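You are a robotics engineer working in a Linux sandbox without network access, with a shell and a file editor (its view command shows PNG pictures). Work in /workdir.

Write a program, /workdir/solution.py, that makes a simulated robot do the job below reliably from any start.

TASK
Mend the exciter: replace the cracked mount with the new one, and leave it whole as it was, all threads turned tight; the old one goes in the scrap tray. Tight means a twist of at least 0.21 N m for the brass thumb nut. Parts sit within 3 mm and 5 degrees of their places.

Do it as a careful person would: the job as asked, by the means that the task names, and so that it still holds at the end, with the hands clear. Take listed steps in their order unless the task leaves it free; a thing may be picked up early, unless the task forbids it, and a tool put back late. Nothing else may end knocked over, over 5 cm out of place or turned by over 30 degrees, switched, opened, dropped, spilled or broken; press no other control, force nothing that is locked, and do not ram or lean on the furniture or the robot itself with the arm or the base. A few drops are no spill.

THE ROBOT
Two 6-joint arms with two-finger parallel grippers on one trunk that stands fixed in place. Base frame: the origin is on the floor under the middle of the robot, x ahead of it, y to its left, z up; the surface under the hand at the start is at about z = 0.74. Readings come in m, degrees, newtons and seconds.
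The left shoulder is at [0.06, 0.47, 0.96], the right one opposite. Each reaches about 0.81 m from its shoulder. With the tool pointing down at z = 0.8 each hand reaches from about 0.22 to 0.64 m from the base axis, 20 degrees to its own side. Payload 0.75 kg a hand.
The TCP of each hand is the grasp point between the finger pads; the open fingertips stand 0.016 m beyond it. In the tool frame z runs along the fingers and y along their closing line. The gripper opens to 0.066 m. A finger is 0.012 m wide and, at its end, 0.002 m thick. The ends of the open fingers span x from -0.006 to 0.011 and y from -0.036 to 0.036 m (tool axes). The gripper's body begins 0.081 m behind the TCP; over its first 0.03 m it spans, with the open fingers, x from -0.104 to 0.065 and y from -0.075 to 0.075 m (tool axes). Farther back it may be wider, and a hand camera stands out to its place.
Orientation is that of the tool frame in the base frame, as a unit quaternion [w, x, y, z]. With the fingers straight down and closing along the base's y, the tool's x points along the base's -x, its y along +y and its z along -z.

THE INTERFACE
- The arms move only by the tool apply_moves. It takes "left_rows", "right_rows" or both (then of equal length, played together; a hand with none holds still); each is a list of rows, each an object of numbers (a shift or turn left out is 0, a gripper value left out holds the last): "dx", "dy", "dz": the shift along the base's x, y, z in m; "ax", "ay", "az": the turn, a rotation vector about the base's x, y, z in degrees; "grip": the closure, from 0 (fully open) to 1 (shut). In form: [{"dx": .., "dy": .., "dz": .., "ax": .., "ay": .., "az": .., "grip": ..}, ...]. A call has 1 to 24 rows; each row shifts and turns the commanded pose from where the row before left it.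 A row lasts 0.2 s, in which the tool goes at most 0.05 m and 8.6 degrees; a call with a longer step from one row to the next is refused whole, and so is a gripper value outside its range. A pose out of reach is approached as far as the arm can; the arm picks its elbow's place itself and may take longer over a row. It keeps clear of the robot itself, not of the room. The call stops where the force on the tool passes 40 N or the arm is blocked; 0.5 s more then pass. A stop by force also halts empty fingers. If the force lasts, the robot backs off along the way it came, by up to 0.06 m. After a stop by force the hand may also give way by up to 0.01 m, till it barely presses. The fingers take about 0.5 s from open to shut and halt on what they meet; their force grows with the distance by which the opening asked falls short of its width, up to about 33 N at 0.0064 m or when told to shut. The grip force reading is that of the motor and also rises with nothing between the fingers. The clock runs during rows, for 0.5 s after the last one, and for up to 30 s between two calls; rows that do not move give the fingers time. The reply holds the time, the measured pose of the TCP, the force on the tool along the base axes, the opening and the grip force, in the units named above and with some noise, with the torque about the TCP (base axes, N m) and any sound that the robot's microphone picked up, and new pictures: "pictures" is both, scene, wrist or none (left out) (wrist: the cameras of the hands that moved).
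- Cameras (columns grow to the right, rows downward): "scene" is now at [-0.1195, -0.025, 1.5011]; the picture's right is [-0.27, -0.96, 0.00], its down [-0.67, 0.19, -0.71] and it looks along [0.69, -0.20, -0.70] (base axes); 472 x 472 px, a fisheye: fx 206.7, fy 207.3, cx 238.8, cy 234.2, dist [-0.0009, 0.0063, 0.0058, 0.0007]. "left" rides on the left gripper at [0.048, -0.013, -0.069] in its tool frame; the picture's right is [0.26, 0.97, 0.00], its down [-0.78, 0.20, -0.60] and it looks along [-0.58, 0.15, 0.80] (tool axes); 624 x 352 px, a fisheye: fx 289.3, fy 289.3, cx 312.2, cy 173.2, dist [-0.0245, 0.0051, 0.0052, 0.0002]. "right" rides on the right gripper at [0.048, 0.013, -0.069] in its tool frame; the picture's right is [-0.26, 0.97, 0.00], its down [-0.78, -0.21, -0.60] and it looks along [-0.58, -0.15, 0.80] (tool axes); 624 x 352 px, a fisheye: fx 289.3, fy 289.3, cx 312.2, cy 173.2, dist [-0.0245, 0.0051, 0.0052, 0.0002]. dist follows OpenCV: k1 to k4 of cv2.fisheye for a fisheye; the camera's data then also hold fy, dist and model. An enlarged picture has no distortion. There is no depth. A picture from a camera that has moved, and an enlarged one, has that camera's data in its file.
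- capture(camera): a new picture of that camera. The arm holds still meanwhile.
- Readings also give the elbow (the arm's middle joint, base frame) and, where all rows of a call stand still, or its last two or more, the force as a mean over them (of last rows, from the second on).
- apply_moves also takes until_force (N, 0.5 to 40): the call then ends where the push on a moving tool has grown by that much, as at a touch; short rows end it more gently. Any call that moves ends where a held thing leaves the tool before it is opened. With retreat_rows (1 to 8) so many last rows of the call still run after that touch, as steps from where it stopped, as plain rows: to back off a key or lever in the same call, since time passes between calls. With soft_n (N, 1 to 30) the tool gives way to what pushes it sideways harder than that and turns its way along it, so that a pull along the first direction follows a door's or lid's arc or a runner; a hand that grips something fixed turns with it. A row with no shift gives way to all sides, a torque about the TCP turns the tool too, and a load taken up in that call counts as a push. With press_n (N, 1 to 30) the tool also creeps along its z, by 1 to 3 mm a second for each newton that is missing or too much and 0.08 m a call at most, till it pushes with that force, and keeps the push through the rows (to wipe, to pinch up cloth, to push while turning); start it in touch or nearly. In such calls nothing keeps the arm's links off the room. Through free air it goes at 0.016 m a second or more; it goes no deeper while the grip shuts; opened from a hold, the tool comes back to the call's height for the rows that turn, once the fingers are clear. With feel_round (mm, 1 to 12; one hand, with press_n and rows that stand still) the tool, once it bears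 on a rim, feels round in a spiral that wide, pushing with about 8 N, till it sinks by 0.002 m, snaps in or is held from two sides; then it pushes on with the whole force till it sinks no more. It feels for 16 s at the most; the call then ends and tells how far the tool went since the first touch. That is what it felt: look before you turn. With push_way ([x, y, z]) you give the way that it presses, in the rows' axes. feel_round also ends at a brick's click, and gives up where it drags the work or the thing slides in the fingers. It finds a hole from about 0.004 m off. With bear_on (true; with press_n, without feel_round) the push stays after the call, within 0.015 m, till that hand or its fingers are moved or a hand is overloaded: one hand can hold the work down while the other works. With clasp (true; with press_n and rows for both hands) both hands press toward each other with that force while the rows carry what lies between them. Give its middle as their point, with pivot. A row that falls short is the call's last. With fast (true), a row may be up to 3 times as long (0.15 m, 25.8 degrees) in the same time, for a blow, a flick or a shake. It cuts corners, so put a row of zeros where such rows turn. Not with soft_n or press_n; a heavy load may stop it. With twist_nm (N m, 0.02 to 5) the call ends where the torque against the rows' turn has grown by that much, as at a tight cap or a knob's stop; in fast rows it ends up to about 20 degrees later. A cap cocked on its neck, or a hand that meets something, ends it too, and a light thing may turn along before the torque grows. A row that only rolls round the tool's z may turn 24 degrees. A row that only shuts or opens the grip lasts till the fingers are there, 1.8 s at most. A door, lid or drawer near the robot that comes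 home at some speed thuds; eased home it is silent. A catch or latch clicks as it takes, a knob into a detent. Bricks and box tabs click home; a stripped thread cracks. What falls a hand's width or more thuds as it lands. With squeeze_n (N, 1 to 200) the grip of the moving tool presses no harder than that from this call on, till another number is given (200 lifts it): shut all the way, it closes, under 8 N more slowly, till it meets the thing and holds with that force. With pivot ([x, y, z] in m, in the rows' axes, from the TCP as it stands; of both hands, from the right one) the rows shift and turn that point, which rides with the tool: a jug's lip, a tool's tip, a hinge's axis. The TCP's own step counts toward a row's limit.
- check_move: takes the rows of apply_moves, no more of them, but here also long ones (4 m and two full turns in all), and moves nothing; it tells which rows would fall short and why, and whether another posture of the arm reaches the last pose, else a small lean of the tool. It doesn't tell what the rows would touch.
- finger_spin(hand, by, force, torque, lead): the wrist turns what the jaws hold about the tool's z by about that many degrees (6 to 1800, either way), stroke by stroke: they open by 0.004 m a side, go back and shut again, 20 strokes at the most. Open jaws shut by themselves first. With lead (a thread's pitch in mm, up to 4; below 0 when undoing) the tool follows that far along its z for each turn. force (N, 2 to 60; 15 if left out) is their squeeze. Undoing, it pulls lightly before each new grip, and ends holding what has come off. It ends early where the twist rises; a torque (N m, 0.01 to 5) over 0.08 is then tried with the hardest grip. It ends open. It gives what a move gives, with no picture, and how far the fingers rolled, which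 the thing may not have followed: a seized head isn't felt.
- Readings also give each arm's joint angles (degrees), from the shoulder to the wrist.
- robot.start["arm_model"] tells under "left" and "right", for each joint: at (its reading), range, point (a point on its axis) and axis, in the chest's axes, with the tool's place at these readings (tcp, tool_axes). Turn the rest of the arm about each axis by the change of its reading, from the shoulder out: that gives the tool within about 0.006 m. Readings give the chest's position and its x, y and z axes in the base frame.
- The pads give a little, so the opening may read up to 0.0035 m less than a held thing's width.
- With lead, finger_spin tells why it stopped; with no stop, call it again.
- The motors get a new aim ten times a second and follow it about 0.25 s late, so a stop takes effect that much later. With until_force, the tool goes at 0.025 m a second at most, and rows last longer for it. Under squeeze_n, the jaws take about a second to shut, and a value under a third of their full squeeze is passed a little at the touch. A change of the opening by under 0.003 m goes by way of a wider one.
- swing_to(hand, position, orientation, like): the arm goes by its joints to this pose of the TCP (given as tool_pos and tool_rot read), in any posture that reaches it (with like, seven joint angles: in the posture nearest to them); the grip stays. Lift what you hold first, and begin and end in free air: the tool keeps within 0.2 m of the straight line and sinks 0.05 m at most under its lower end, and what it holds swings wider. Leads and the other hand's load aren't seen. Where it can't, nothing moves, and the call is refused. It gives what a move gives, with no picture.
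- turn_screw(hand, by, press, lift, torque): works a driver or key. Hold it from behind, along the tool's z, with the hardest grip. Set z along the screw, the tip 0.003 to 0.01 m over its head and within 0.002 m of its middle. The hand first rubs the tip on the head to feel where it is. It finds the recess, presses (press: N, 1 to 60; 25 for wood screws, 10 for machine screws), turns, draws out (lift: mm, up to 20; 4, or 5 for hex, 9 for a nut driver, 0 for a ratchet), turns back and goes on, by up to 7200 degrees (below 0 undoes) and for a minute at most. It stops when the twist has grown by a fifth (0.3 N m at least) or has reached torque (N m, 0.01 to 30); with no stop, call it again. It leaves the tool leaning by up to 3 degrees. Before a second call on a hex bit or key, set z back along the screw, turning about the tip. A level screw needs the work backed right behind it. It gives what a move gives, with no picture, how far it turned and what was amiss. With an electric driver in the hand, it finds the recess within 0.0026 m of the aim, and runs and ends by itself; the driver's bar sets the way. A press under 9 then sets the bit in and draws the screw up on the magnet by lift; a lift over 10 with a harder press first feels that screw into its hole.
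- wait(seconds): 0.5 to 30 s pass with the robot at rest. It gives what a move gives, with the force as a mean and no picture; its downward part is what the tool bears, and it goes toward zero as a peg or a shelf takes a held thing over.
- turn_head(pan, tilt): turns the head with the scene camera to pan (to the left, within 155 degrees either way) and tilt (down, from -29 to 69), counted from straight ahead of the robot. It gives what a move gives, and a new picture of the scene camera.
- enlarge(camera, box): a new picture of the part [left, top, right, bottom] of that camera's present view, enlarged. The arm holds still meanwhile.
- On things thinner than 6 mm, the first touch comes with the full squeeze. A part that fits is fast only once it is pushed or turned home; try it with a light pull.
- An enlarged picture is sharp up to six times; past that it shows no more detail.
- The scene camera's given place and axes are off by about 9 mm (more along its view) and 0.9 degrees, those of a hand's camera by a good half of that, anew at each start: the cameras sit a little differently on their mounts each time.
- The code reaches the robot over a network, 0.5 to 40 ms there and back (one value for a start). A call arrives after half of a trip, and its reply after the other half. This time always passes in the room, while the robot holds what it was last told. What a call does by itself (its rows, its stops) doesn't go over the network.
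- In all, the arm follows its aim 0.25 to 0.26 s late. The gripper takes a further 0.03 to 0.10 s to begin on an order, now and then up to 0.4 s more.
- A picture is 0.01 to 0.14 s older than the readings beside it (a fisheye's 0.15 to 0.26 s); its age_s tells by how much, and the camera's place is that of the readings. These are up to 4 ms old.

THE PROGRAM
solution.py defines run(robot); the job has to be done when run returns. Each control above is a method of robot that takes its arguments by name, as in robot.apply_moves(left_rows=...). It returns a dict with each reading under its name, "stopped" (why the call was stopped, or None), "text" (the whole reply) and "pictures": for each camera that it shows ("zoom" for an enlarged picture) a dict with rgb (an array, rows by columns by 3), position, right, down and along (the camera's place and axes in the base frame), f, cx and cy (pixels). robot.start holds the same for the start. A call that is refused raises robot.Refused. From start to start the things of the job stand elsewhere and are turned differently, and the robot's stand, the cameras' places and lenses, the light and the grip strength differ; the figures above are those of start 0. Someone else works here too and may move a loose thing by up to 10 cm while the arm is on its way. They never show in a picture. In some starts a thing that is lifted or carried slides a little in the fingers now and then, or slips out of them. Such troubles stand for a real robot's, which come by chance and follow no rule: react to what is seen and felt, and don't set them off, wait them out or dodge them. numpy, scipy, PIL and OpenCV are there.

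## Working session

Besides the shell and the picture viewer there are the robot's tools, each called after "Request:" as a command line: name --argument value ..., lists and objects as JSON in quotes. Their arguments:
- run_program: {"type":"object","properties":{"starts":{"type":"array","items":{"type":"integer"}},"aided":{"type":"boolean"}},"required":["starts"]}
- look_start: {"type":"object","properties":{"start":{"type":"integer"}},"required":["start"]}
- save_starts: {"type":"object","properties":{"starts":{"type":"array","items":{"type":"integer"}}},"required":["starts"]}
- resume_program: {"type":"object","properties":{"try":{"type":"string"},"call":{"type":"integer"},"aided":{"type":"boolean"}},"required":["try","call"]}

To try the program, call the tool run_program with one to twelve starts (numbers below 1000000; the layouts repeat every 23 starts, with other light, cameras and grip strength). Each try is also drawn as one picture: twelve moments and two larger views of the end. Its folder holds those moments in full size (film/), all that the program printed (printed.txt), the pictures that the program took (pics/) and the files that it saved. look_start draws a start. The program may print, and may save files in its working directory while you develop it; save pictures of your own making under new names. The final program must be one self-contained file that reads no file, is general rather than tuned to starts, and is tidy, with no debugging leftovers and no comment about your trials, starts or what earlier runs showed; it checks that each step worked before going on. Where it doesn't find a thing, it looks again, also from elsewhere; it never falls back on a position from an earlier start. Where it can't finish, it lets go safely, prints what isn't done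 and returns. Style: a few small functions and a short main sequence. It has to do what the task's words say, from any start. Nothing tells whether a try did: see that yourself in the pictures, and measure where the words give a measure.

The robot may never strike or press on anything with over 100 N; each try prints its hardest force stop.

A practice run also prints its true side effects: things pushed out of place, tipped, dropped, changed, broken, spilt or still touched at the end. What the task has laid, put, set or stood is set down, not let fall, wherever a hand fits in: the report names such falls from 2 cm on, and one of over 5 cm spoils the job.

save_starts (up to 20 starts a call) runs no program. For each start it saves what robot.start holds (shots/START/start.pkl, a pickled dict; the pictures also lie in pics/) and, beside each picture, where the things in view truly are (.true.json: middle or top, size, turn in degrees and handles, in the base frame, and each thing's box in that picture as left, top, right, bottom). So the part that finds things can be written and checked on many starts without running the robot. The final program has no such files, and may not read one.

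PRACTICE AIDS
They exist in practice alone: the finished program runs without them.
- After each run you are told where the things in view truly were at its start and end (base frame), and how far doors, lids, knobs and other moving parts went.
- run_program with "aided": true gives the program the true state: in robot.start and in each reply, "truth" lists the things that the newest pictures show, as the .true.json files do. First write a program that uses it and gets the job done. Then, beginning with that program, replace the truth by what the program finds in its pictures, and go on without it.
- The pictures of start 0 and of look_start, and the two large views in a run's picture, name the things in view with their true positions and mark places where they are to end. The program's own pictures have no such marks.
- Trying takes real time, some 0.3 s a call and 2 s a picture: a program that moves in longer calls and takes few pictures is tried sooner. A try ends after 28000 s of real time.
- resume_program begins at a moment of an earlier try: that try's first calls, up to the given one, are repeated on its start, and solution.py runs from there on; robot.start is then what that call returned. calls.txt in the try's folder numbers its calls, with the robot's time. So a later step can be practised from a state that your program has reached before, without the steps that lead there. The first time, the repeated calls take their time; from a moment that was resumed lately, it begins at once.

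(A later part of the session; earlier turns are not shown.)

```bash
cd /workdir/runs; cut -c1-200 022_start11/notes.txt | sed -n '1,200p' | grep -v "^look" | awk '/^at /{p=1} p' | head -70
```

```text
at l tip [0.2 0.4 61.2] z [0.0 -28.8] F [0.8 0.2 -0.7] Tz 0.06 gap 56.00 0.00 q6 -66 t 447.3 
shut l tip [-0.2 0.3 61.4] z [-0.1 -28.8] F [4.1 -4.1 0.2] Tz 0.05 gap 41.10 33.20 q6 -66 t 448.6 
   mv l - short [-0.0 -1.0 1.1 0.2 -0.6 -0.4] ways [-1.0 -1.0] dq [-0.1 -2.0] q3 53 sag [-1.7 -0.4 -0.2] fr [1.4 0.4 0.3] miss [-0.7 0.5 5.0 -0.4 -0.5 -0.0]
lift 3.0 l tip [0.4 -0.2 71.3] z [-0.5 -28.5] F [3.9 -3.7 -14.1] Tz 0.24 gap 41.10 33.10 q6 -65 t 450.5 
STOPPED stopped in row 10 (left hand): the arm was blocked; the commanded pose is now the measured one
   mv l - short [-0.1 -3.0 0.7 0.5 0.2 -0.2] ways [-1.0 -1.0] dq [-0.2 -2.8] q3 50 sag [-1.7 -0.4 -0.2] fr [1.4 0.4 0.3] miss [0.5 -0.8 28.9 -1.7 -1.5 -0.1]
lift l tip [-1.2 1.5 85.2] z [-1.4 -27.3] F [8.6 -7.0 -0.9] Tz -0.05 gap 41.10 33.00 q6 -62 t 453.3 ['stops so far: 1', 'stopped in row 10 (left hand): the arm was blocked; the commanded pose is now t
STOPPED stopped in row 6 (left hand): the arm was blocked; the commanded pose is now the measured one
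   mv l - short [0.0 -4.0 0.9 0.3 1.1 0.4] ways [-1.0 -1.0] dq [-0.2 -5.6] q3 44 sag [-1.7 -0.4 -0.2] fr [1.4 0.4 0.3] miss [-3.9 0.9 37.4 -1.5 -1.3 -0.2]
weigh l tip [3.4 -0.2 116.7] z [-1.2 -27.5] F [6.4 -4.7 -1.0] Tz -0.06 gap 41.10 32.50 q6 -60 t 455.0 ['stops so far: 2', 'stopped in row 6 (left hand): the arm was blocked; the commanded pose is now 
STOPPED stopped in row 4 (left hand): the force on the tool passed its limit at 40 N (the readings are from after the stop); the commanded pose is now the measured one
   mv l - short [0.0 -3.3 4.0 1.1 -2.0 -1.1] ways [-1.0 1.0] dq [0.0 1.1] q3 48 sag [-1.7 -0.4 -0.2] fr [1.4 0.4 0.3] miss [-4.8 1.1 13.7 -1.4 -0.7 0.0]
weigh l tip [4.4 -0.5 110.4] z [-0.8 -27.6] F [-3.7 2.8 -3.4] Tz -0.01 gap 41.10 33.00 q6 -61 t 456.6 ['stops so far: 3, the hardest at 40 N', 'stopped in row 4 (left hand): the force on the tool pass
STOPPED stopped in row 5 (left hand): the arm was blocked; the commanded pose is now the measured one
   mv l - short [0.0 -3.9 0.7 0.3 1.2 0.3] ways [-1.0 -1.0] dq [-0.2 -0.9] q3 44 sag [-1.7 -0.4 -0.2] fr [1.4 0.4 0.3] miss [-3.5 0.8 37.3 -1.5 -1.4 -0.2]
weigh l tip [2.9 -0.1 116.8] z [-1.2 -27.5] F [5.4 -4.3 -0.7] Tz -0.09 gap 41.10 33.00 q6 -60 t 458.0 ['stops so far: 4, the hardest at 40 N', 'stopped in row 5 (left hand): the arm was blocked; the c
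STOPPED stopped in row 4 (left hand): the force on the tool passed its limit at 40 N (the readings are from after the stop); the commanded pose is now the measured one
   mv l - short [0.0 -3.3 3.4 1.1 -1.6 -1.1] ways [-1.0 1.0] dq [0.2 1.6] q3 48 sag [-1.7 -0.4 -0.2] fr [1.4 0.4 0.3] miss [-4.2 0.1 17.3 -1.6 -0.9 -0.1]
weigh l tip [3.8 0.5 106.8] z [-0.9 -27.4] F [-0.2 -1.3 -2.3] Tz 0.01 gap 41.10 33.00 q6 -61 t 459.5 ['stops so far: 5, the hardest at 40 N', 'stopped in row 4 (left hand): the force on the tool passe
  locate platform [0.3 -1.4 0.8 -1.7 0.8 -0.3] -> [1.7 1.2 79.7] 0.72
  inhand [-0.3 5.9 37.8 -21.7 -22.9 -87.9]
   mv l S short [0.1 0.4 0.8 -0.1 0.4 -0.1] ways [0.0 -1.0] dq [-0.4 -6.7] q3 40 sag [-1.7 -0.2 -0.1] fr [1.4 0.4 0.3] miss [-3.6 2.1 -9.2 0.5 0.5 -0.0]
STOPPED stopped in row 3 (left hand): the force on the tool passed its limit at 40 N (the readings are from after the stop); the commanded pose is now the measured one
   mv l - short [-20.6 -16.2 26.2 -0.1 -15.3 1.7] ways [-1.0 1.0] dq [-0.4 6.3] q3 71 sag [-1.7 -0.2 -0.1] fr [1.4 0.4 0.3] miss [83.2 207.2 20.9 -0.8 -3.4 28.2]
STOPPED stopped in row 4 (left hand): the force on the tool passed its limit at 40 N (the readings are from after the stop); the commanded pose is now the measured one
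   mv l - short [-19.7 -8.4 27.2 4.2 -23.0 -5.0] ways [1.0 1.0] dq [-0.6 4.2] q3 77 sag [-1.7 -0.2 -0.1] fr [1.4 0.4 0.3] miss [78.9 197.5 -53.4 -0.6 -3.6 26.3]
  locate platform [1.4 1.8 4.4 8.5 -1.7 0.0] -> [17.8 33.7 78.8] 0.29
STOPPED stopped in row 5 (left hand): the force on the tool passed its limit at 40 N (the readings are from after the stop); the commanded pose is now the measured one
   mv l - short [-18.8 -6.0 26.9 6.0 -24.4 -6.9] ways [1.0 1.0] dq [0.2 0.9] q3 77 sag [-1.7 -0.2 -0.1] fr [1.4 0.4 0.3] miss [71.5 190.1 -71.9 -0.7 -3.2 25.3]
down l tip [25.1 39.9 90.3] z [0.3 -25.9] F [-15.3 10.1 -5.4] Tz 0.07 gap 41.10 32.90 q6 -60 t 468.8 ['stops so far: 8, the hardest at 40 N', 'stopped in row 5 (left hand): the force on the tool passe
  part [-75.9 -190.0 67.8] 3.31
   mv l - short [-0.1 0.3 3.2 0.3 -1.2 -0.9] ways [-1.0 -1.0] dq [-1.8 -8.8] q3 44 sag [-1.7 0.1 -0.3] fr [1.3 0.3 0.2] miss [-5.1 3.5 -21.0 1.1 1.7 -0.3]
  locate platform [-3.2 -0.2 -0.0 0.0 -0.0 -0.4] -> [20.9 39.8 -0.0] 0.52
CHECKPOINT off calls 28 t 473.70
PLAN mount [-80.0 -10.0 0.0] 0.00 0.94 left 20 -40.89 -22.63
   mv l - short [0.0 0.1 -0.4 -0.0 0.4 0.4] ways [-1.0 1.0] dq [-13.7 33.2] q3 73 sag [-1.6 0.0 -0.2] fr [1.3 0.2 0.2] miss [0.2 -0.4 1.0 -0.0 0.2 0.3]
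   mv l - short [-0.0 -0.0 -0.2 -0.2 0.1 0.3] ways [1.0 1.0] dq [2.7 2.3] q3 76 sag [-1.6 -0.0 -0.2] fr [1.3 0.2 0.2] miss [0.8 0.0 1.1 -0.0 -0.1 0.2]
  locate bed [0.6 -0.0 -0.0 0.0 -0.0 0.2] -> [0.1 0.4 0.1] 0.65
   mv l - short [0.0 -0.1 -0.2 -0.0 0.2 0.0] ways [1.0 1.0] dq [3.1 0.7] q3 77 sag [-1.7 -0.1 -0.1] fr [1.3 0.2 0.2] miss [0.6 -0.5 1.7 -0.1 -0.1 0.0]
  locate bed [-0.1 -0.0 -0.1 0.0 -0.0 -0.0] -> [-0.0 0.4 -0.0] 0.68
   settle 0 [0.1 -1.3 -15.8 -0.4 -0.5 0.1]
   mv l - short [0.0 -0.1 0.0 -0.1 -0.0 0.3] ways [1.0 1.0] dq [1.5 0.9] q3 78 sag [-1.7 -0.1 -0.1] fr [1.3 0.3 0.2] miss [0.2 0.0 0.7 -0.0 -0.0 0.2]
   settle 0 [0.2 0.0 0.7 -0.0 -0.0 0.2]
at l tip [-0.5 78.7 26.1] z [14.7 -12.8] F [2.9 -1.5 4.1] Tz 0.02 gap 54.20 0.10 q6 -4 t 488.4 ['stops so far: 8, the hardest at 40 N']
shut l tip [-0.7 78.8 25.3] z [14.9 -12.8] F [2.1 -0.7 7.5] Tz -0.06 gap 39.10 12.80 q6 -3 t 490.3 ['stops so far: 8, the hardest at 40 N']
   mv l - short [-0.1 -0.2 -0.2 0.1 0.1 -0.0] ways [-1.0 -1.0] dq [-1.3 -0.2] q3 78 sag [-1.7 -0.1 -0.1] fr [1.3 0.3 0.2] miss [1.5 -0.8 3.6 -0.3 -0.3 0.0]
lift 0.0 l tip [-2.3 79.6 36.7] z [14.6 -12.6] F [2.0 -1.9 -7.3] Tz 0.00 gap 39.10 12.30 q6 -3 t 492.0 ['stops so far: 8, the hardest at 40 N']
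   mv l - short [-0.1 -0.2 -0.3 0.1 -0.1 0.0] ways [-1.0 -1.0] dq [-5.3 -3.3] q3 74 sag [-1.7 -0.1 -0.1] fr [1.3 0.3 0.2] miss [1.9 -1.2 3.8 -0.5 -0.4 0.1]
lift l tip [-2.7 80.0 98.4] z [14.5 -12.4] F [-0.9 -0.4 -6.7] Tz 0.03 gap 39.10 13.10 q6 -3 t 495.2 ['stops so far: 8, the hardest at 40 N']
  locate mount [0.7 -0.5 0.2 -0.2 -1.0 0.0] -> [-0.3 77.3 88.7] 0.85
  inhand [-3.3 2.8 27.1 -7.4 -18.0 -40.0]
   mv l - short [0.0 -0.2 -0.6 0.0 0.3 0.0] ways [-1.0 -1.0] dq [-1.3 -1.2] q3 73 sag [-1.7 -0.2 -0.1] fr [1.3 0.3 0.2] miss [1.2 -1.3 4.6 -0.3 -0.3 0.0]
   mv l - short [0.0 -0.0 -0.3 -0.0 -0.0 0.3] ways [1.0 -1.0] dq [3.5 -6.9] q3 66 sag [-1.7 -0.3 -0.1] fr [1.3 0.3 0.2] miss [0.7 -1.3 2.2 -0.4 -0.2 0.3]
   mv l - short [-0.0 -0.1 0.2 -0.2 -0.2 0.2] ways [1.0 1.0] dq [7.0 5.0] q3 71 sag [-1.8 -0.2 -0.1] fr [1.3 0.4 0.2] miss [0.3 0.6 0.2 -0.0 -0.2 0.1]
  locate mount [-0.0 -0.0 -0.1 -0.1 0.1 0.0] -> [-78.6 -9.7 17.2] 0.89
   mv l - short [0.0 0.4 0.1 0.1 -0.3 -0.1] ways [1.0 1.0] dq [1.5 1.1] q3 72 sag [-1.8 -0.2 -0.1] fr [1.3 0.4 0.2] miss [-1.1 0.2 -4.0 0.1 0.2 -0.1]
down l tip [-80.3 -9.8 11.2] z [17.3 -7.9] F [0.7 -1.4 11.0] Tz 0.16 gap 39.10 12.60 q6 40 t 507.9 ['stops so far: 8, the hardest at 40 N']
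  part [1.1 -0.2 0.0] 0.21
   mv l - short [0.0 0.1 -0.4 0.1 0.3 -0.3] ways [-1.0 -1.0] dq [-3.1 -0.3] q3 72 sag [-1.7 -0.3 -0.1] fr [1.3 0.4 0.3] miss [0.2 -1.1 0.8 0.0 0.0 -0.2]
  locate mount [-0.7 0.8 -0.1 0.0 -0.0 0.1] -> [-79.5 -9.4 -0.1] 0.85
PLAN mount [-25.0 -245.0 4.0] 0.00 1.04 right 20 23.22 15.34
   mv l - short [0.2 -0.0 -0.2 -0.3 0.1 0.7] ways [-1.0 1.0] dq [-53.1 44.6] q3 116 sag [-1.7 -0.4 -0.0] fr [1.3 0.4 0.3] miss [0.3 -0.1 0.8 0.2 -0.1 0.4]
   mv r - short [-0.1 -0.0 0.0 0.2 -0.5 -0.3] ways [1.0 -1.0] dq [51.7 -56.0] q3 62 sag [-1.7 -0.4 -0.0] fr [1.4 0.4 0.2] miss [1.0 1.0 0.3 0.4 -0.1 0.2]
   mv r - short [-0.0 -0.1 0.2 0.0 -0.4 -0.4] ways [1.0 1.0] dq [3.5 3.1] q3 65 sag [-1.8 -0.3 -0.1] fr [1.4 0.4 0.2] miss [0.2 0.2 -0.3 0.1 -0.1 0.4]
  locate mount [0.3 -0.3 -0.1 -0.0 -0.0 -0.0] -> [-79.2 -9.7 -0.1] 0.87
   mv r - short [0.0 -0.0 -0.2 -0.1 0.3 0.0] ways [1.0 1.0] dq [2.4 2.0] q3 67 sag [-1.8 -0.4 -0.0] fr [1.4 0.4 0.2] miss [0.3 0.2 1.4 -0.1 -0.1 -0.0]
  locate mount [-0.1 -0.3 0.0 -0.0 -0.0 -0.0] -> [-79.3 -10.0 -0.1] 0.84
   settle 0 [0.8 0.4 -16.9 -0.1 -0.2 0.1]
   mv r - short [-0.0 -0.0 0.4 -0.1 -0.0 -0.1] ways [1.0 0.0] dq [1.9 -0.4] q3 67 sag [-1.8 -0.4 -0.0] fr [1.4 0.4 0.2] miss [-0.9 -2.0 -2.1 -0.4 0.1 0.1]
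   settle 1 [0.6 0.3 0.9 0.2 -0.1 -0.4]
```

```bash
cd /workdir; ls dev; ls runs | tail -20
```

```text
base.py
build.sh
dbg.py
e1.py
e10.py
e11.py
e12.py
e13.py
e14.py
e15.py
e2.py
e3.py
e4.py
e5.py
e6.py
e7.py
e8.py
e9.py
loc.pkl
m.png
m2.png
mont.py
old_p4_hand.txt
p1_geom.py
p2_view.py
p3_parts.py
p4_hand.py
plot.py
t1.py
t10.py
t11.py
t2.out
t2.py
t3.out
t3.py
t4.py
t5.py
t6.py
t7.py
t8.py
t9.py
vt.py
x1.py
x2.py
x3.py
011_start0
012_start0
013_start0
014_start0
015_start0
016_start0
016_start11
016_start12
016_start13
017_start0
018_start0
019_start0
019_start11
019_start12
020_start0
020_start11
020_start12
020_start13
021_start13
022_start11
```

```bash
cd /workdir/dev; cat p1_geom.py p2_view.py p3_parts.py
```

```text
import cv2
import numpy as np
from scipy.spatial import ConvexHull
from scipy.spatial.transform import Rotation

# ---------------------------------------------------------------- poses (4 x 4, metres and degrees)


def turn(vector):
    return Rotation.from_rotvec(vector, degrees=True).as_matrix()


def angles(matrix):
    return Rotation.from_matrix(matrix[:3, :3]).as_rotvec(degrees=True)


def pose(place=(0, 0, 0), axes=np.eye(3)):
    matrix = np.eye(4)
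    matrix[:3, :3], matrix[:3, 3] = axes, place
    return matrix


def carry(frame, points):
    return np.asarray(points) @ frame[:3, :3].T + frame[:3, 3]


def nudged(frame, step):
    """The frame shifted by step[:3] and turned about its origin by step[3:], both in the outer axes."""
    return pose(frame[:3, 3] + step[:3], turn(step[3:]) @ frame[:3, :3])


def raised(frame, height):
    return pose(frame[:3, 3] + [0, 0, height], frame[:3, :3])


def heading_of(vector):
    return np.degrees(np.arctan2(vector[1], vector[0]))


def tilt_of(frame):
    return np.degrees(np.arccos(np.clip(frame[2, 2], -1, 1)))


def offset(frame, origin):
    """The step that takes origin to frame."""
    return np.r_[frame[:3, 3] - origin[:3, 3], angles(frame[:3, :3] @ origin[:3, :3].T)]


inv, norm = np.linalg.inv, np.linalg.norm


class Solid:
    """A convex piece of a thing, given by its corners."""

    def __init__(self, corners, drawn=True):
        hull = ConvexHull(corners)
        self.drawn = drawn
        self.planes, face = np.unique(hull.equations.round(6) + 0.0, axis=0, return_inverse=True)
        edges = [(*np.delete(simplex, k), face[i], face[j]) for i, simplex in enumerate(hull.simplices)
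                 for k, j in enumerate(hull.neighbors[i]) if face[i] < face[j]]
        edges = np.array(edges)
        self.ends, self.sides = hull.points[edges[:, :2]], edges[:, 2:]
        self.sharp = np.einsum("ij,ij->i", *self.planes[self.sides.T, :3]) < 0.8

    def outline(self, eye):
        """The edges that face the eye: the silhouette and the creases."""
        facing = (self.planes @ np.r_[eye, 1] > 0)[self.sides].sum(1)
        return self.ends[(facing == 1) | (facing == 2) & self.sharp]

    def hides(self, eye, points, skin=0.0003):
        start = self.planes @ np.r_[eye, 1] + skin
        slope = (points - eye) @ self.planes[:, :3].T
        cross = -start / np.where(np.abs(slope) < 1e-12, 1e-12, slope)
        enter = np.where(slope < 0, cross, 0).max(1)
        return enter < np.where(slope >= 0, cross, 1).min(1).clip(max=1)


def box(x, y, low, high, at=(0, 0)):
    return Solid([(at[0] + a * x / 2, at[1] + b * y / 2, z) for a in (-1, 1) for b in (-1, 1) for z in (low, high)])


def lathe(*rings, at=(0, 0), lying=None):
    """A round solid through rings of (radius, height); lying puts its axis along y at that height."""
    spoke = np.linspace(0, 2 * np.pi, 32, endpoint=False)
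    points = np.array([(at[0] + r * np.cos(a), at[1] + r * np.sin(a), h) for r, h in rings for a in spoke])
    return Solid(points if lying is None else points[:, [0, 2, 1]] + [0, 0, lying])


class View:
    """One picture, with its lens and its edges."""

    def __init__(self, picture):
        self.rgb = picture["rgb"]
        self.focal = np.array([picture["f"], picture.get("fy", picture["f"])])
        self.centre, self.dist = np.array([picture["cx"], picture["cy"]]), picture.get("dist")
        axes = np.array([picture["right"], picture["down"], picture["along"]]).T
        self.pose = pose(picture["position"], Rotation.from_matrix(axes).as_matrix())
        self.lab = cv2.cvtColor(self.rgb.astype(np.float32) / 255, cv2.COLOR_RGB2Lab)
        smooth = cv2.GaussianBlur(self.lab, (0, 0), 0.8)
        gx, gy = cv2.Sobel(smooth, -1, 1, 0, scale=0.125), cv2.Sobel(smooth, -1, 0, 1, scale=0.125)
        self.slopes = np.dstack([gx, gy])
        field = np.dstack([(gx * gx - gy * gy).sum(2), 2 * (gx * gy).sum(2)])
        self.field = field / (norm(field, axis=2, keepdims=True) + 3.0 ** 2)

    def project(self, points):
        """Pixels of points given in the camera's frame."""
        flat, depth = points[..., :2], points[..., 2:]
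        if self.dist is None:
            return flat / np.maximum(depth, 1e-4) * self.focal + self.centre
        radius = norm(flat, axis=-1, keepdims=True) + 1e-12
        theta = np.arctan2(radius, depth)
        return flat / radius * theta * np.polyval([*self.dist[::-1], 1], theta ** 2) * self.focal + self.centre

    def sample(self, image, pixels):
        pixels = np.float32(pixels)
        return cv2.remap(image, pixels[..., 0], pixels[..., 1], cv2.INTER_LINEAR)

    def contour(self, things, screens=(), spacing=3.0):
        """Points and directions along the visible edges of things, a list of (solids, frame)."""
        eye, points, ways = self.pose[:3, 3], [], []
        for solids, frame in things:
            ends = carry(frame, np.vstack([s.outline(carry(inv(frame), eye)) for s in solids if s.drawn]))
            span = ends[:, 1] - ends[:, 0]
            sight = ends.mean(1) - eye
            seen = norm(np.cross(span, sight), axis=1) / (sight ** 2).sum(1) * self.focal[0]
            mark = np.arange(0.5, seen.sum() / spacing) * spacing
            edge = np.searchsorted(np.cumsum(seen), mark)
            points.append(ends[edge, 1] - span[edge] * ((np.cumsum(seen)[edge] - mark) / seen[edge])[:, None])
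            ways.append(span[edge] / norm(span[edge], axis=1, keepdims=True))
        points, ways = np.vstack(points), np.vstack(ways)
        local = carry(inv(self.pose), points)
        pixels = self.project(local)
        keep = (pixels > 3).all(1) & (pixels < np.array(self.rgb.shape[1::-1]) - 4).all(1)
        keep &= local[:, 2] > 0.5 * norm(local, axis=1)
        points, ways = points[keep], ways[keep]
        for solids, frame in [*things, *screens]:
            back = inv(frame)
            for solid in solids:
                keep = ~solid.hides(carry(back, eye), carry(back, points))
                points, ways = points[keep], ways[keep]
        return points, ways

    def flow(self, points, ways, pivot):
        """Pixels of edge points, the edges' normals, and how the pixels move with a step about the pivot."""
        back = inv(self.pose)
        pixels = self.project(carry(back, points))
        shift = np.stack([self.project(carry(back, points + 1e-5 * e)) - pixels for e in np.eye(3)], -1) / 1e-5
        along = np.einsum("nij,nj->ni", shift, ways)
        normals = along[:, ::-1] * [1, -1] / norm(along, axis=1, keepdims=True)
        return pixels, normals, np.concatenate([shift, np.radians(np.cross((points - pivot)[:, None], shift))], 2)

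    def search(self, pixels, normals, motion, spread):
        """The step, within about spread, that lays most of the contour on edges."""
        rng = np.random.default_rng(0)
        double = np.c_[normals[:, 0] ** 2 - normals[:, 1] ** 2, 2 * normals.prod(1)]
        motion = motion @ spread
        steps = rng.normal(size=(3000, 6))
        steps[0] = 0
        across = np.einsum("ni,nij->nj", normals, motion)
        reach = np.sqrt((across ** 2).sum(1).mean())
        blur = max(reach / 3, 1.5)
        while True:
            field = cv2.GaussianBlur(self.field, (0, 0), blur)
            shape = np.linalg.cholesky(inv(across.T @ across / len(across) / blur ** 2 + 4 * np.eye(6)))
            for _ in range(4):
                found = self.sample(field, pixels + (steps @ motion.reshape(-1, 6).T).reshape(len(steps), -1, 2))
                score = found.reshape(len(steps), -1) @ double.ravel() / len(pixels) * (1 - 0.01 * (steps ** 2).sum(1))
                best = steps[np.argsort(-score)[:60]]
                steps = np.vstack([best, np.repeat(best, 10, 0) + rng.normal(size=(600, 6)) @ shape.T * 0.5])
            if blur <= 1.5:
                return spread @ best[0]
            blur = max(blur / 1.7, 1.5)

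    def nearest_edges(self, pixels, normals, reach):
        """How far along each normal the nearest clear edge lies, and how clear it is (0 to 1)."""
        marks = np.arange(-reach - 1, reach + 1.1, 0.5)
        line = pixels[:, None] + marks[:, None] * normals[:, None]
        slope = sum(self.sample(self.slopes[..., 3 * k:3 * k + 3], line) * normals[:, None, None, k] for k in (0, 1))
        size = norm(slope, axis=2)
        left, middle, right = size[:, :-2], size[:, 1:-1], size[:, 2:]
        merit = np.sqrt(middle) * ((middle > left) & (middle >= right)) * np.exp(-(marks[1:-1] / reach) ** 2)
        rows, peak = np.arange(len(pixels)), merit.argmax(1)
        left, middle, right = left[rows, peak], middle[rows, peak], right[rows, peak]
        finer = 0.25 * (right - left) / np.maximum(2 * middle - left - right, 1e-6)
        return marks[peak + 1] + finer.clip(-0.3, 0.3), (merit.max(1) > 0) * middle ** 2 / (middle ** 2 + 1.5 ** 2)

    def fit(self, things, frame, spread, screens=()):
        """Where things that ride on one frame are: the frame, its covariance and the share of matching edges.

        The frame is sought within spread: six standard deviations, or a matrix of them.
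        """
        spread = np.diag(spread) if np.ndim(spread) == 1 else spread
        guess, information, share = frame, inv(spread @ spread.T), 0.0
        prior = information
        for reach in (None, None, 4, 3, 2, 2):
            points, ways = self.contour([(solids, frame @ place) for solids, place in things], screens)
            if len(points) < 12:
                return guess, inv(prior), 0.0
            pixels, normals, motion = self.flow(points, ways, frame[:3, 3])
            if reach is None:
                some = slice(None, None, len(points) // 300 + 1)
                width = spread if frame is guess else spread / 4
                frame = nudged(frame, self.search(pixels[some], normals[some], motion[some], width))
                continue
            miss, clear = self.nearest_edges(pixels, normals, reach)
            across, step = np.einsum("ni,nij->nj", normals, motion), np.zeros(6)
            for _ in range(6):
                match = clear / (1 + ((miss - across @ step) / (0.3 * reach)) ** 2) ** 2
                information = across.T * (0.5 * match) @ across + prior
                step = np.linalg.solve(information, across.T @ (0.5 * match * miss) - prior @ offset(frame, guess))
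            frame, share = nudged(frame, step), np.mean(clear * (np.abs(miss - across @ step) < 1))
        return frame, inv(information), share


# ---------------------------------------------------------------- shapes, each standing on its own origin

def finger(side):
    """The wedge at the end of a finger and the rest of it, with the inner face of the tip at y = 0."""
    wedge = [(-2.6, 0, 16), (7.6, 0, 16), (-2.6, 2.2, 16), (7.2, 2.2, 16),
             (-18.4, 4.4, -28.7), (16, 4.4, -28.7), (-18.4, 20.7, -28.7), (16.4, 20.7, -28.7)]
    root = [(x, y, z) for z, xs, ys in ((-26, (-19, 17), (3, 21)), (-45, (-26, 30), (4, 28)), (-80, (-28, 30), (4, 28)))
            for x in xs for y in ys]
    scale = np.array([1, side, 1]) / 1000
    return [Solid(wedge * scale), Solid(root * scale, drawn=False)]


FINGERS = {side: finger(side) for side in (1, -1)}
STUDS = {"left": 0.078, "right": -0.078}
STUD_TOP = 0.079
SEATS = {"mount": 0.014, "platform": 0.038, "bush": 0.046, "nut": 0.061}
SHAPES = {
    "board": [box(0.27, 0.66, -0.012, 0, at=(0.035, 0))],
    "bed": [box(0.1, 0.23, 0, 0.0136),
            *[lathe((0.004, 0.014), (0.004, 0.0778), (0.003, STUD_TOP), at=(0, y)) for y in STUDS.values()]],
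    "nut": [lathe((0.008, 0), (0.008, 0.005)), lathe((0.0148, 0.005), (0.0148, 0.015))],
    "bush": [lathe((0.015, 0), (0.015, 0.015))],
    "mount": [lathe((0.02, 0), (0.02, 0.024))],
    "platform": [box(0.052, 0.2, 0, 0.008), box(0.03, 0.034, 0.008, 0.018),
                 lathe((0.019, -0.022), (0.021, -0.02), (0.021, 0.02), (0.019, 0.022), lying=0.034),
                 lathe((0.012, -0.032), (0.012, 0.032), lying=0.028)],
    "tray": [*[box(0.003, 0.12, 0, 0.03, at=(x, 0)) for x in (-0.0485, 0.0485)],
             *[box(0.1, 0.003, 0, 0.03, at=(0, y)) for y in (-0.0585, 0.0585)]],
}


class Part:
    """A thing with its place on whatever carries it: the bed, a hand or, with None, the bench."""

    def __init__(self, kind, place, on=None):
        self.kind, self.place, self.on = kind, place, on

    def frame(self):
        return self.place if self.on is None else self.on.frame() @ self.place

    def set(self, frame, on):
        self.place, self.on = frame if on is None else inv(on.frame()) @ frame, on

    def thing(self):
        return SHAPES[self.kind], self.frame()

    def distance(self, points):
        """For each of its solids, how far the points are from it at least."""
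        local = carry(inv(self.frame()), points)
        return np.array([(local @ s.planes[:, :3].T + s.planes[:, 3]).max(1) for s in SHAPES[self.kind]])
```

```bash
cd /workdir/dev; cat p4_hand.py
```

```text
# ---------------------------------------------------------------- the arms

OPEN = 0.066
TIP = np.array([0.002, 0, 0.016])
DOWN = np.diag([-1.0, 1.0, -1.0])
SAG = np.array([0, -1.7, -0.65, 0, 0, 0])
FRICTION = np.array([0.12, 1.45, 0.5, 0.2, 0.35, 0.4])
GIVE = np.array([0, 41, 41, 0, 41, 0])
JOINTS, NO_SHOULDER, LIGHT = [0, 1, 2, 3, 4, 5], [0, 2, 3, 4, 5], [0, 3, 4, 5]


class Hand:
    """One arm. Its poses are in the bed's frame, corrected by what its camera has seen."""

    def __init__(self, robot, side, base):
        self.robot, self.side, self.base = robot, side, base
        model, chest = robot.start["arm_model"][side], np.array(robot.start["chest position"])
        self.used = np.any(model["axis"], axis=1)
        self.home, self.pivots = np.array(model["at"])[self.used], np.array(model["point"])[self.used] + chest
        self.axes = np.array(model["axis"])[self.used]
        self.axes /= norm(self.axes, axis=1, keepdims=True)
        self.tool = pose(model["tcp"] + chest, Rotation.from_matrix(np.transpose(model["tool_axes"])).as_matrix())
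        self.error = np.zeros(18)
        self.doubt = np.diag(np.square([1, 0.7, 0.7, 2.5, 2.5, 3.5, 0.015, 0.015, 0.012, 0.1, 0.1, 1.5,
                                        0.0015, 0.001, 0.0015, 0.3, 0.3, 0.3]))
        self.sag, self.friction, self.load = SAG.copy(), FRICTION.copy(), 0
        self.read(robot.start)
        self.order, self.synced, self.camera = self.reading, False, None

    def chain(self, joints):
        """The tool's pose at these joint angles, and its step for a degree of each joint."""
        link, axes, pivots = np.eye(4), [], []
        for axis, pivot, matrix in zip(self.axes, self.pivots, turn(self.axes * (joints - self.home)[:, None])):
            axes.append(link[:3, :3] @ axis)
            pivots.append(carry(link, pivot))
            link = link @ pose(pivot - matrix @ pivot, matrix)
        tool = link @ self.tool
        return tool, np.vstack([np.radians(np.cross(axes, tool[:3, 3] - np.array(pivots))).T, np.transpose(axes)])

    def solve(self, goal, joints, free=JOINTS):
        """The joint angles that come nearest to a pose; the light joints alone cannot mind its height."""
        weights, joints = np.array([1000, 1000, 1000 * (free != LIGHT), 0.3, 0.3, 0.3]), joints.copy()
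        for _ in range(40):
            tool, jacobian = self.chain(joints)
            miss = offset(goal, tool) * weights
            step = np.linalg.lstsq(jacobian[:, free] * weights[:, None], miss, rcond=None)[0]
            joints[free] += step / max(1, np.abs(step).max() / 10)
            if np.abs(step).max() < 1e-3:
                return joints
        raise Trouble(f"a pose is out of the {self.side} arm's reach")

    def frame(self, error=None):
        """Where the tool is."""
        error = self.error if error is None else error
        return nudged(self.base, error[6:12]) @ self.chain(self.joints + error[:6])[0] @ nudged(np.eye(4), error[12:])

    def joints_for(self, goal, near, free=JOINTS):
        goal = inv(nudged(self.base, self.error[6:12])) @ goal @ inv(nudged(np.eye(4), self.error[12:]))
        return self.solve(goal, near + self.error[:6], free) - self.error[:6]

    def read(self, reply):
        w, x, y, z = reply[f"{self.side}_tool_rot"]
        self.reading = pose(reply[f"{self.side}_tool_pos"], Rotation.from_quat([x, y, z, w]).as_matrix())
        self.joints = self.solve(self.reading, np.array(reply[f"{self.side}_joint angles"])[self.used])
        self.gap, self.reply = reply[f"{self.side}_finger_gap"], reply

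    def lead(self, joints, ways=0):
        """The command that brings the joints to these angles from these sides, against weight and friction."""
        lag, levers = self.sag + self.friction * ways, self.chain(joints)[1][2]
        lag[1] *= abs(levers[1]) / np.radians(0.6)
        return self.chain(joints + lag + self.load * levers * GIVE)[0]

    def learn(self, before, aim, ways):
        """Correct the sag and the friction of the joints that have moved by how far they fell short."""
        short = (aim - self.joints).clip(-1, 1) * (ways * (self.joints - before) > 0.3)
        self.sag += 0.25 * short
        self.friction = (self.friction + 0.1 * short * ways).clip(0.5 * FRICTION, 2 * FRICTION)

    def sync(self):
        """Give the arm a command that is exactly known, as it is not at the start or after a stop."""
        self.order = self.lead(self.joints)
        like = np.zeros(len(self.used))
        like[self.used] = self.joints
        self.read(self.robot.swing_to(hand=self.side, position=self.order[:3, 3].tolist(), like=like.tolist(),
                                      orientation=np.roll(Rotation.from_matrix(self.order[:3, :3]).as_quat(), 1).tolist()))
        self.synced = not self.reply["stopped"]

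    def play(self, orders, **options):
        """Command the arm through a list of poses and gaps. False if the call was stopped."""
        rows = []
        for order in orders:
            if np.ndim(order) == 0:
                rows.append({"grip": float(np.clip(1 - order / OPEN, 0, 1))})
                continue
            step = offset(order, self.order).round(7)
            rolls = norm(step[:3]) < 1e-6 and norm(np.cross(step[3:], order[:3, 2])) < 1e-3
            count = int(max(norm(step[:3]) / 0.045, norm(step[3:]) / (23 if rolls else 8.2))) + 1
            rows += [dict(zip(("dx", "dy", "dz", "ax", "ay", "az"), (step / count).tolist()))] * count
            self.order = order
        for first in range(0, len(rows), 24):
            self.read(self.robot.apply_moves(**{f"{self.side}_rows": rows[first:first + 24]}, **options))
            if self.reply["stopped"]:
                note("STOPPED", self.reply["stopped"])
                self.order, self.synced = self.reading, False
                return False
        return True

    def move(self, goal, pace=0.025, touching=False):
        """Go straight to a pose, ending slowly. The shoulder moves in jerks, so it is spared small steps."""
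        start, before = self.frame(), self.joints
        step, joints, orders = offset(goal, start), before, []
        length, left = max(norm(step[:3]), norm(step[3:]) / 280), [0]
        while left[-1] <= length:
            left.append(left[-1] + min(pace, 0.001 + 0.6 * left[-1]))
        spared = length < 0.05 and abs(self.joints_for(goal, before)[1] - before[1]) < 1
        for share in 1 - np.array(left[-2::-1]) / left[-1]:
            joints, last = self.joints_for(nudged(start, step * share), joints, NO_SHOULDER if spared else JOINTS), joints
            ways = np.sign((joints - last).round(2))
            orders.append(self.lead(joints, ways))
        done = self.play(orders + orders[-1:])
        if done and not touching:
            self.learn(before, joints, ways)
        note('   mv', self.side[0], 'S' if spared else '-', 'short', joints - self.joints, 'ways', ways[1:3], 'dq', (self.joints - before)[1:3], 'q3 %.0f' % joints[2], 'sag', self.sag[[1, 2, 4]], 'fr', self.friction[[1, 2, 4]], 'miss', offset(goal, self.frame()) * MM)
        return done

    def settle(self, goal, across, height, tries=6):
        """Bring the tool within these distances of a pose by small steps, with the shoulder at rest."""
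        extra = np.zeros(6)
        for k in range(tries):
            miss = offset(goal, self.frame())
            if norm(miss[:2]) < across and abs(miss[2]) < height:
                break
            aim = self.joints_for(goal, self.joints, LIGHT if abs(miss[2]) < height else NO_SHOULDER)
            ways = np.sign((aim - self.joints).round(1))
            self.play([self.lead(aim + extra, ways)] * 2)
            extra += 0.5 * (aim - self.joints).clip(-0.6, 0.6) * np.abs(ways)
        miss = offset(goal, self.frame())
        note('   settle', k, miss * MM)
        return norm(miss[:2]) < 2 * across and abs(miss[2]) < 2 * height

    def relax(self):
        """Take all push off the joints, so that the arm rests where it is."""
        self.play([self.lead(self.joints)])

    def rolled(self, degrees):
        """The arm's command, turned about the hand's own axis."""
        return self.order @ pose(axes=turn([0, 0, degrees]))

    def grip(self, gap, **options):
        self.play([gap, self.order], **options)
        return self.gap

    def fingers(self, tool):
        return [(FINGERS[side], tool @ pose((0, side * self.gap / 2, 0))) for side in (1, -1)]

    def calibrate(self):
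        """Find the camera's place on the hand from the open fingers in its picture."""
        view = View(self.robot.capture(camera=self.side)["pictures"][self.side])
        view.pose = self.nominal = inv(self.reading) @ view.pose
        tool, _, share = view.fit(self.fingers(np.eye(4)), np.eye(4), [0.006, 0.004, 0.007, 0.3, 0.3, 0.3])
        self.camera = inv(tool) @ view.pose
        return share

    def look(self, things, screens=()):
        """Take a picture and learn from the known things in it where the hand is."""
        self.read(self.robot.apply_moves(**{f"{self.side}_rows": [{}]}, pictures="wrist"))
        view, tool = View(self.reply["pictures"][self.side]), self.frame()
        view.pose = tool @ self.camera
        sizes = np.sqrt(np.diag(self.doubt)) / 100
        effect = np.transpose([offset(self.frame(self.error + e), tool) for e in np.diag(sizes)]) / sizes
        self.doubt[12:, 12:] += np.diag(np.square([0.0003] * 3 + [0.05] * 3))
        prior = effect @ self.doubt @ effect.T
        room = np.linalg.cholesky(prior + np.diag(np.square([0.0015] * 3 + [0.4] * 3)))
        anchor = pose(tool[:3, 3])
        found, blur, share = view.fit([(solids, inv(anchor) @ frame) for solids, frame in things], anchor, room,
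                                      [*self.fingers(tool), *screens])
        seen = offset(anchor @ inv(found) @ tool, tool)
        if share > 0.45:
            gain = self.doubt @ effect.T @ inv(prior + blur)
            self.error, self.doubt = self.error + gain @ seen, self.doubt - gain @ effect @ self.doubt
        view.pose, view.share = self.frame() @ self.camera, share
        note("look", self.side, seen * MM, share)
        return view

    def shoulder(self):
        return carry(self.base, self.pivots[1])

    def bearing(self, point):
        return heading_of(point - self.shoulder())

    def distance(self, point):
        return norm((point - self.shoulder())[..., :2], axis=-1)

    def stretch(self, tool):
        """How far the wrist is from the shoulder."""
        return norm(carry(tool, [0, 0, -0.2]) - self.shoulder())

    def bend(self, tool):
        """By how many degrees the hand points down more steeply than the forearm."""
        arm = carry(tool, [0, 0, -0.2]) - self.shoulder()
        forearm = np.arctan2(arm[2], norm(arm[:2])) - np.arccos(min(norm(arm) / 0.606, 1))
        return np.degrees(forearm + np.arctan2(-tool[2, 2], tool[:2, 2] @ arm[:2] / norm(arm[:2])))


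class Trouble(Exception):
    """A step has not worked."""


def tool_at(point, heading, lean):
    """The tool's pose with the middle of the fingertips at a point, leaning back from a heading."""
    axes = turn([0, 0, heading]) @ turn([0, -lean, 0]) @ DOWN
    return pose(point - axes @ TIP, axes)


def hand_points(gap):
    """Points on the fingers, the camera and the near end of the gripper's body, in the tool's frame."""
    fingers = [(x, side * (gap * 500 + y), 16 - d) for d in (0, 8, 16, 25, 35, 45, 60) for side in (1, -1)
               for x in (-3 - 0.35 * d, 2, 8 + 0.2 * d) for y in (0.1 * d, 2 + 0.41 * d)]
    camera = [(x, y, -55) for x in (30, 50, 70) for y in (-35, -12, 12, 35)]
    body = [(x, y, -81) for x in range(-100, 71, 17) for y in range(-75, 76, 15)]
    return np.array(fingers + camera + body) / 1000
```

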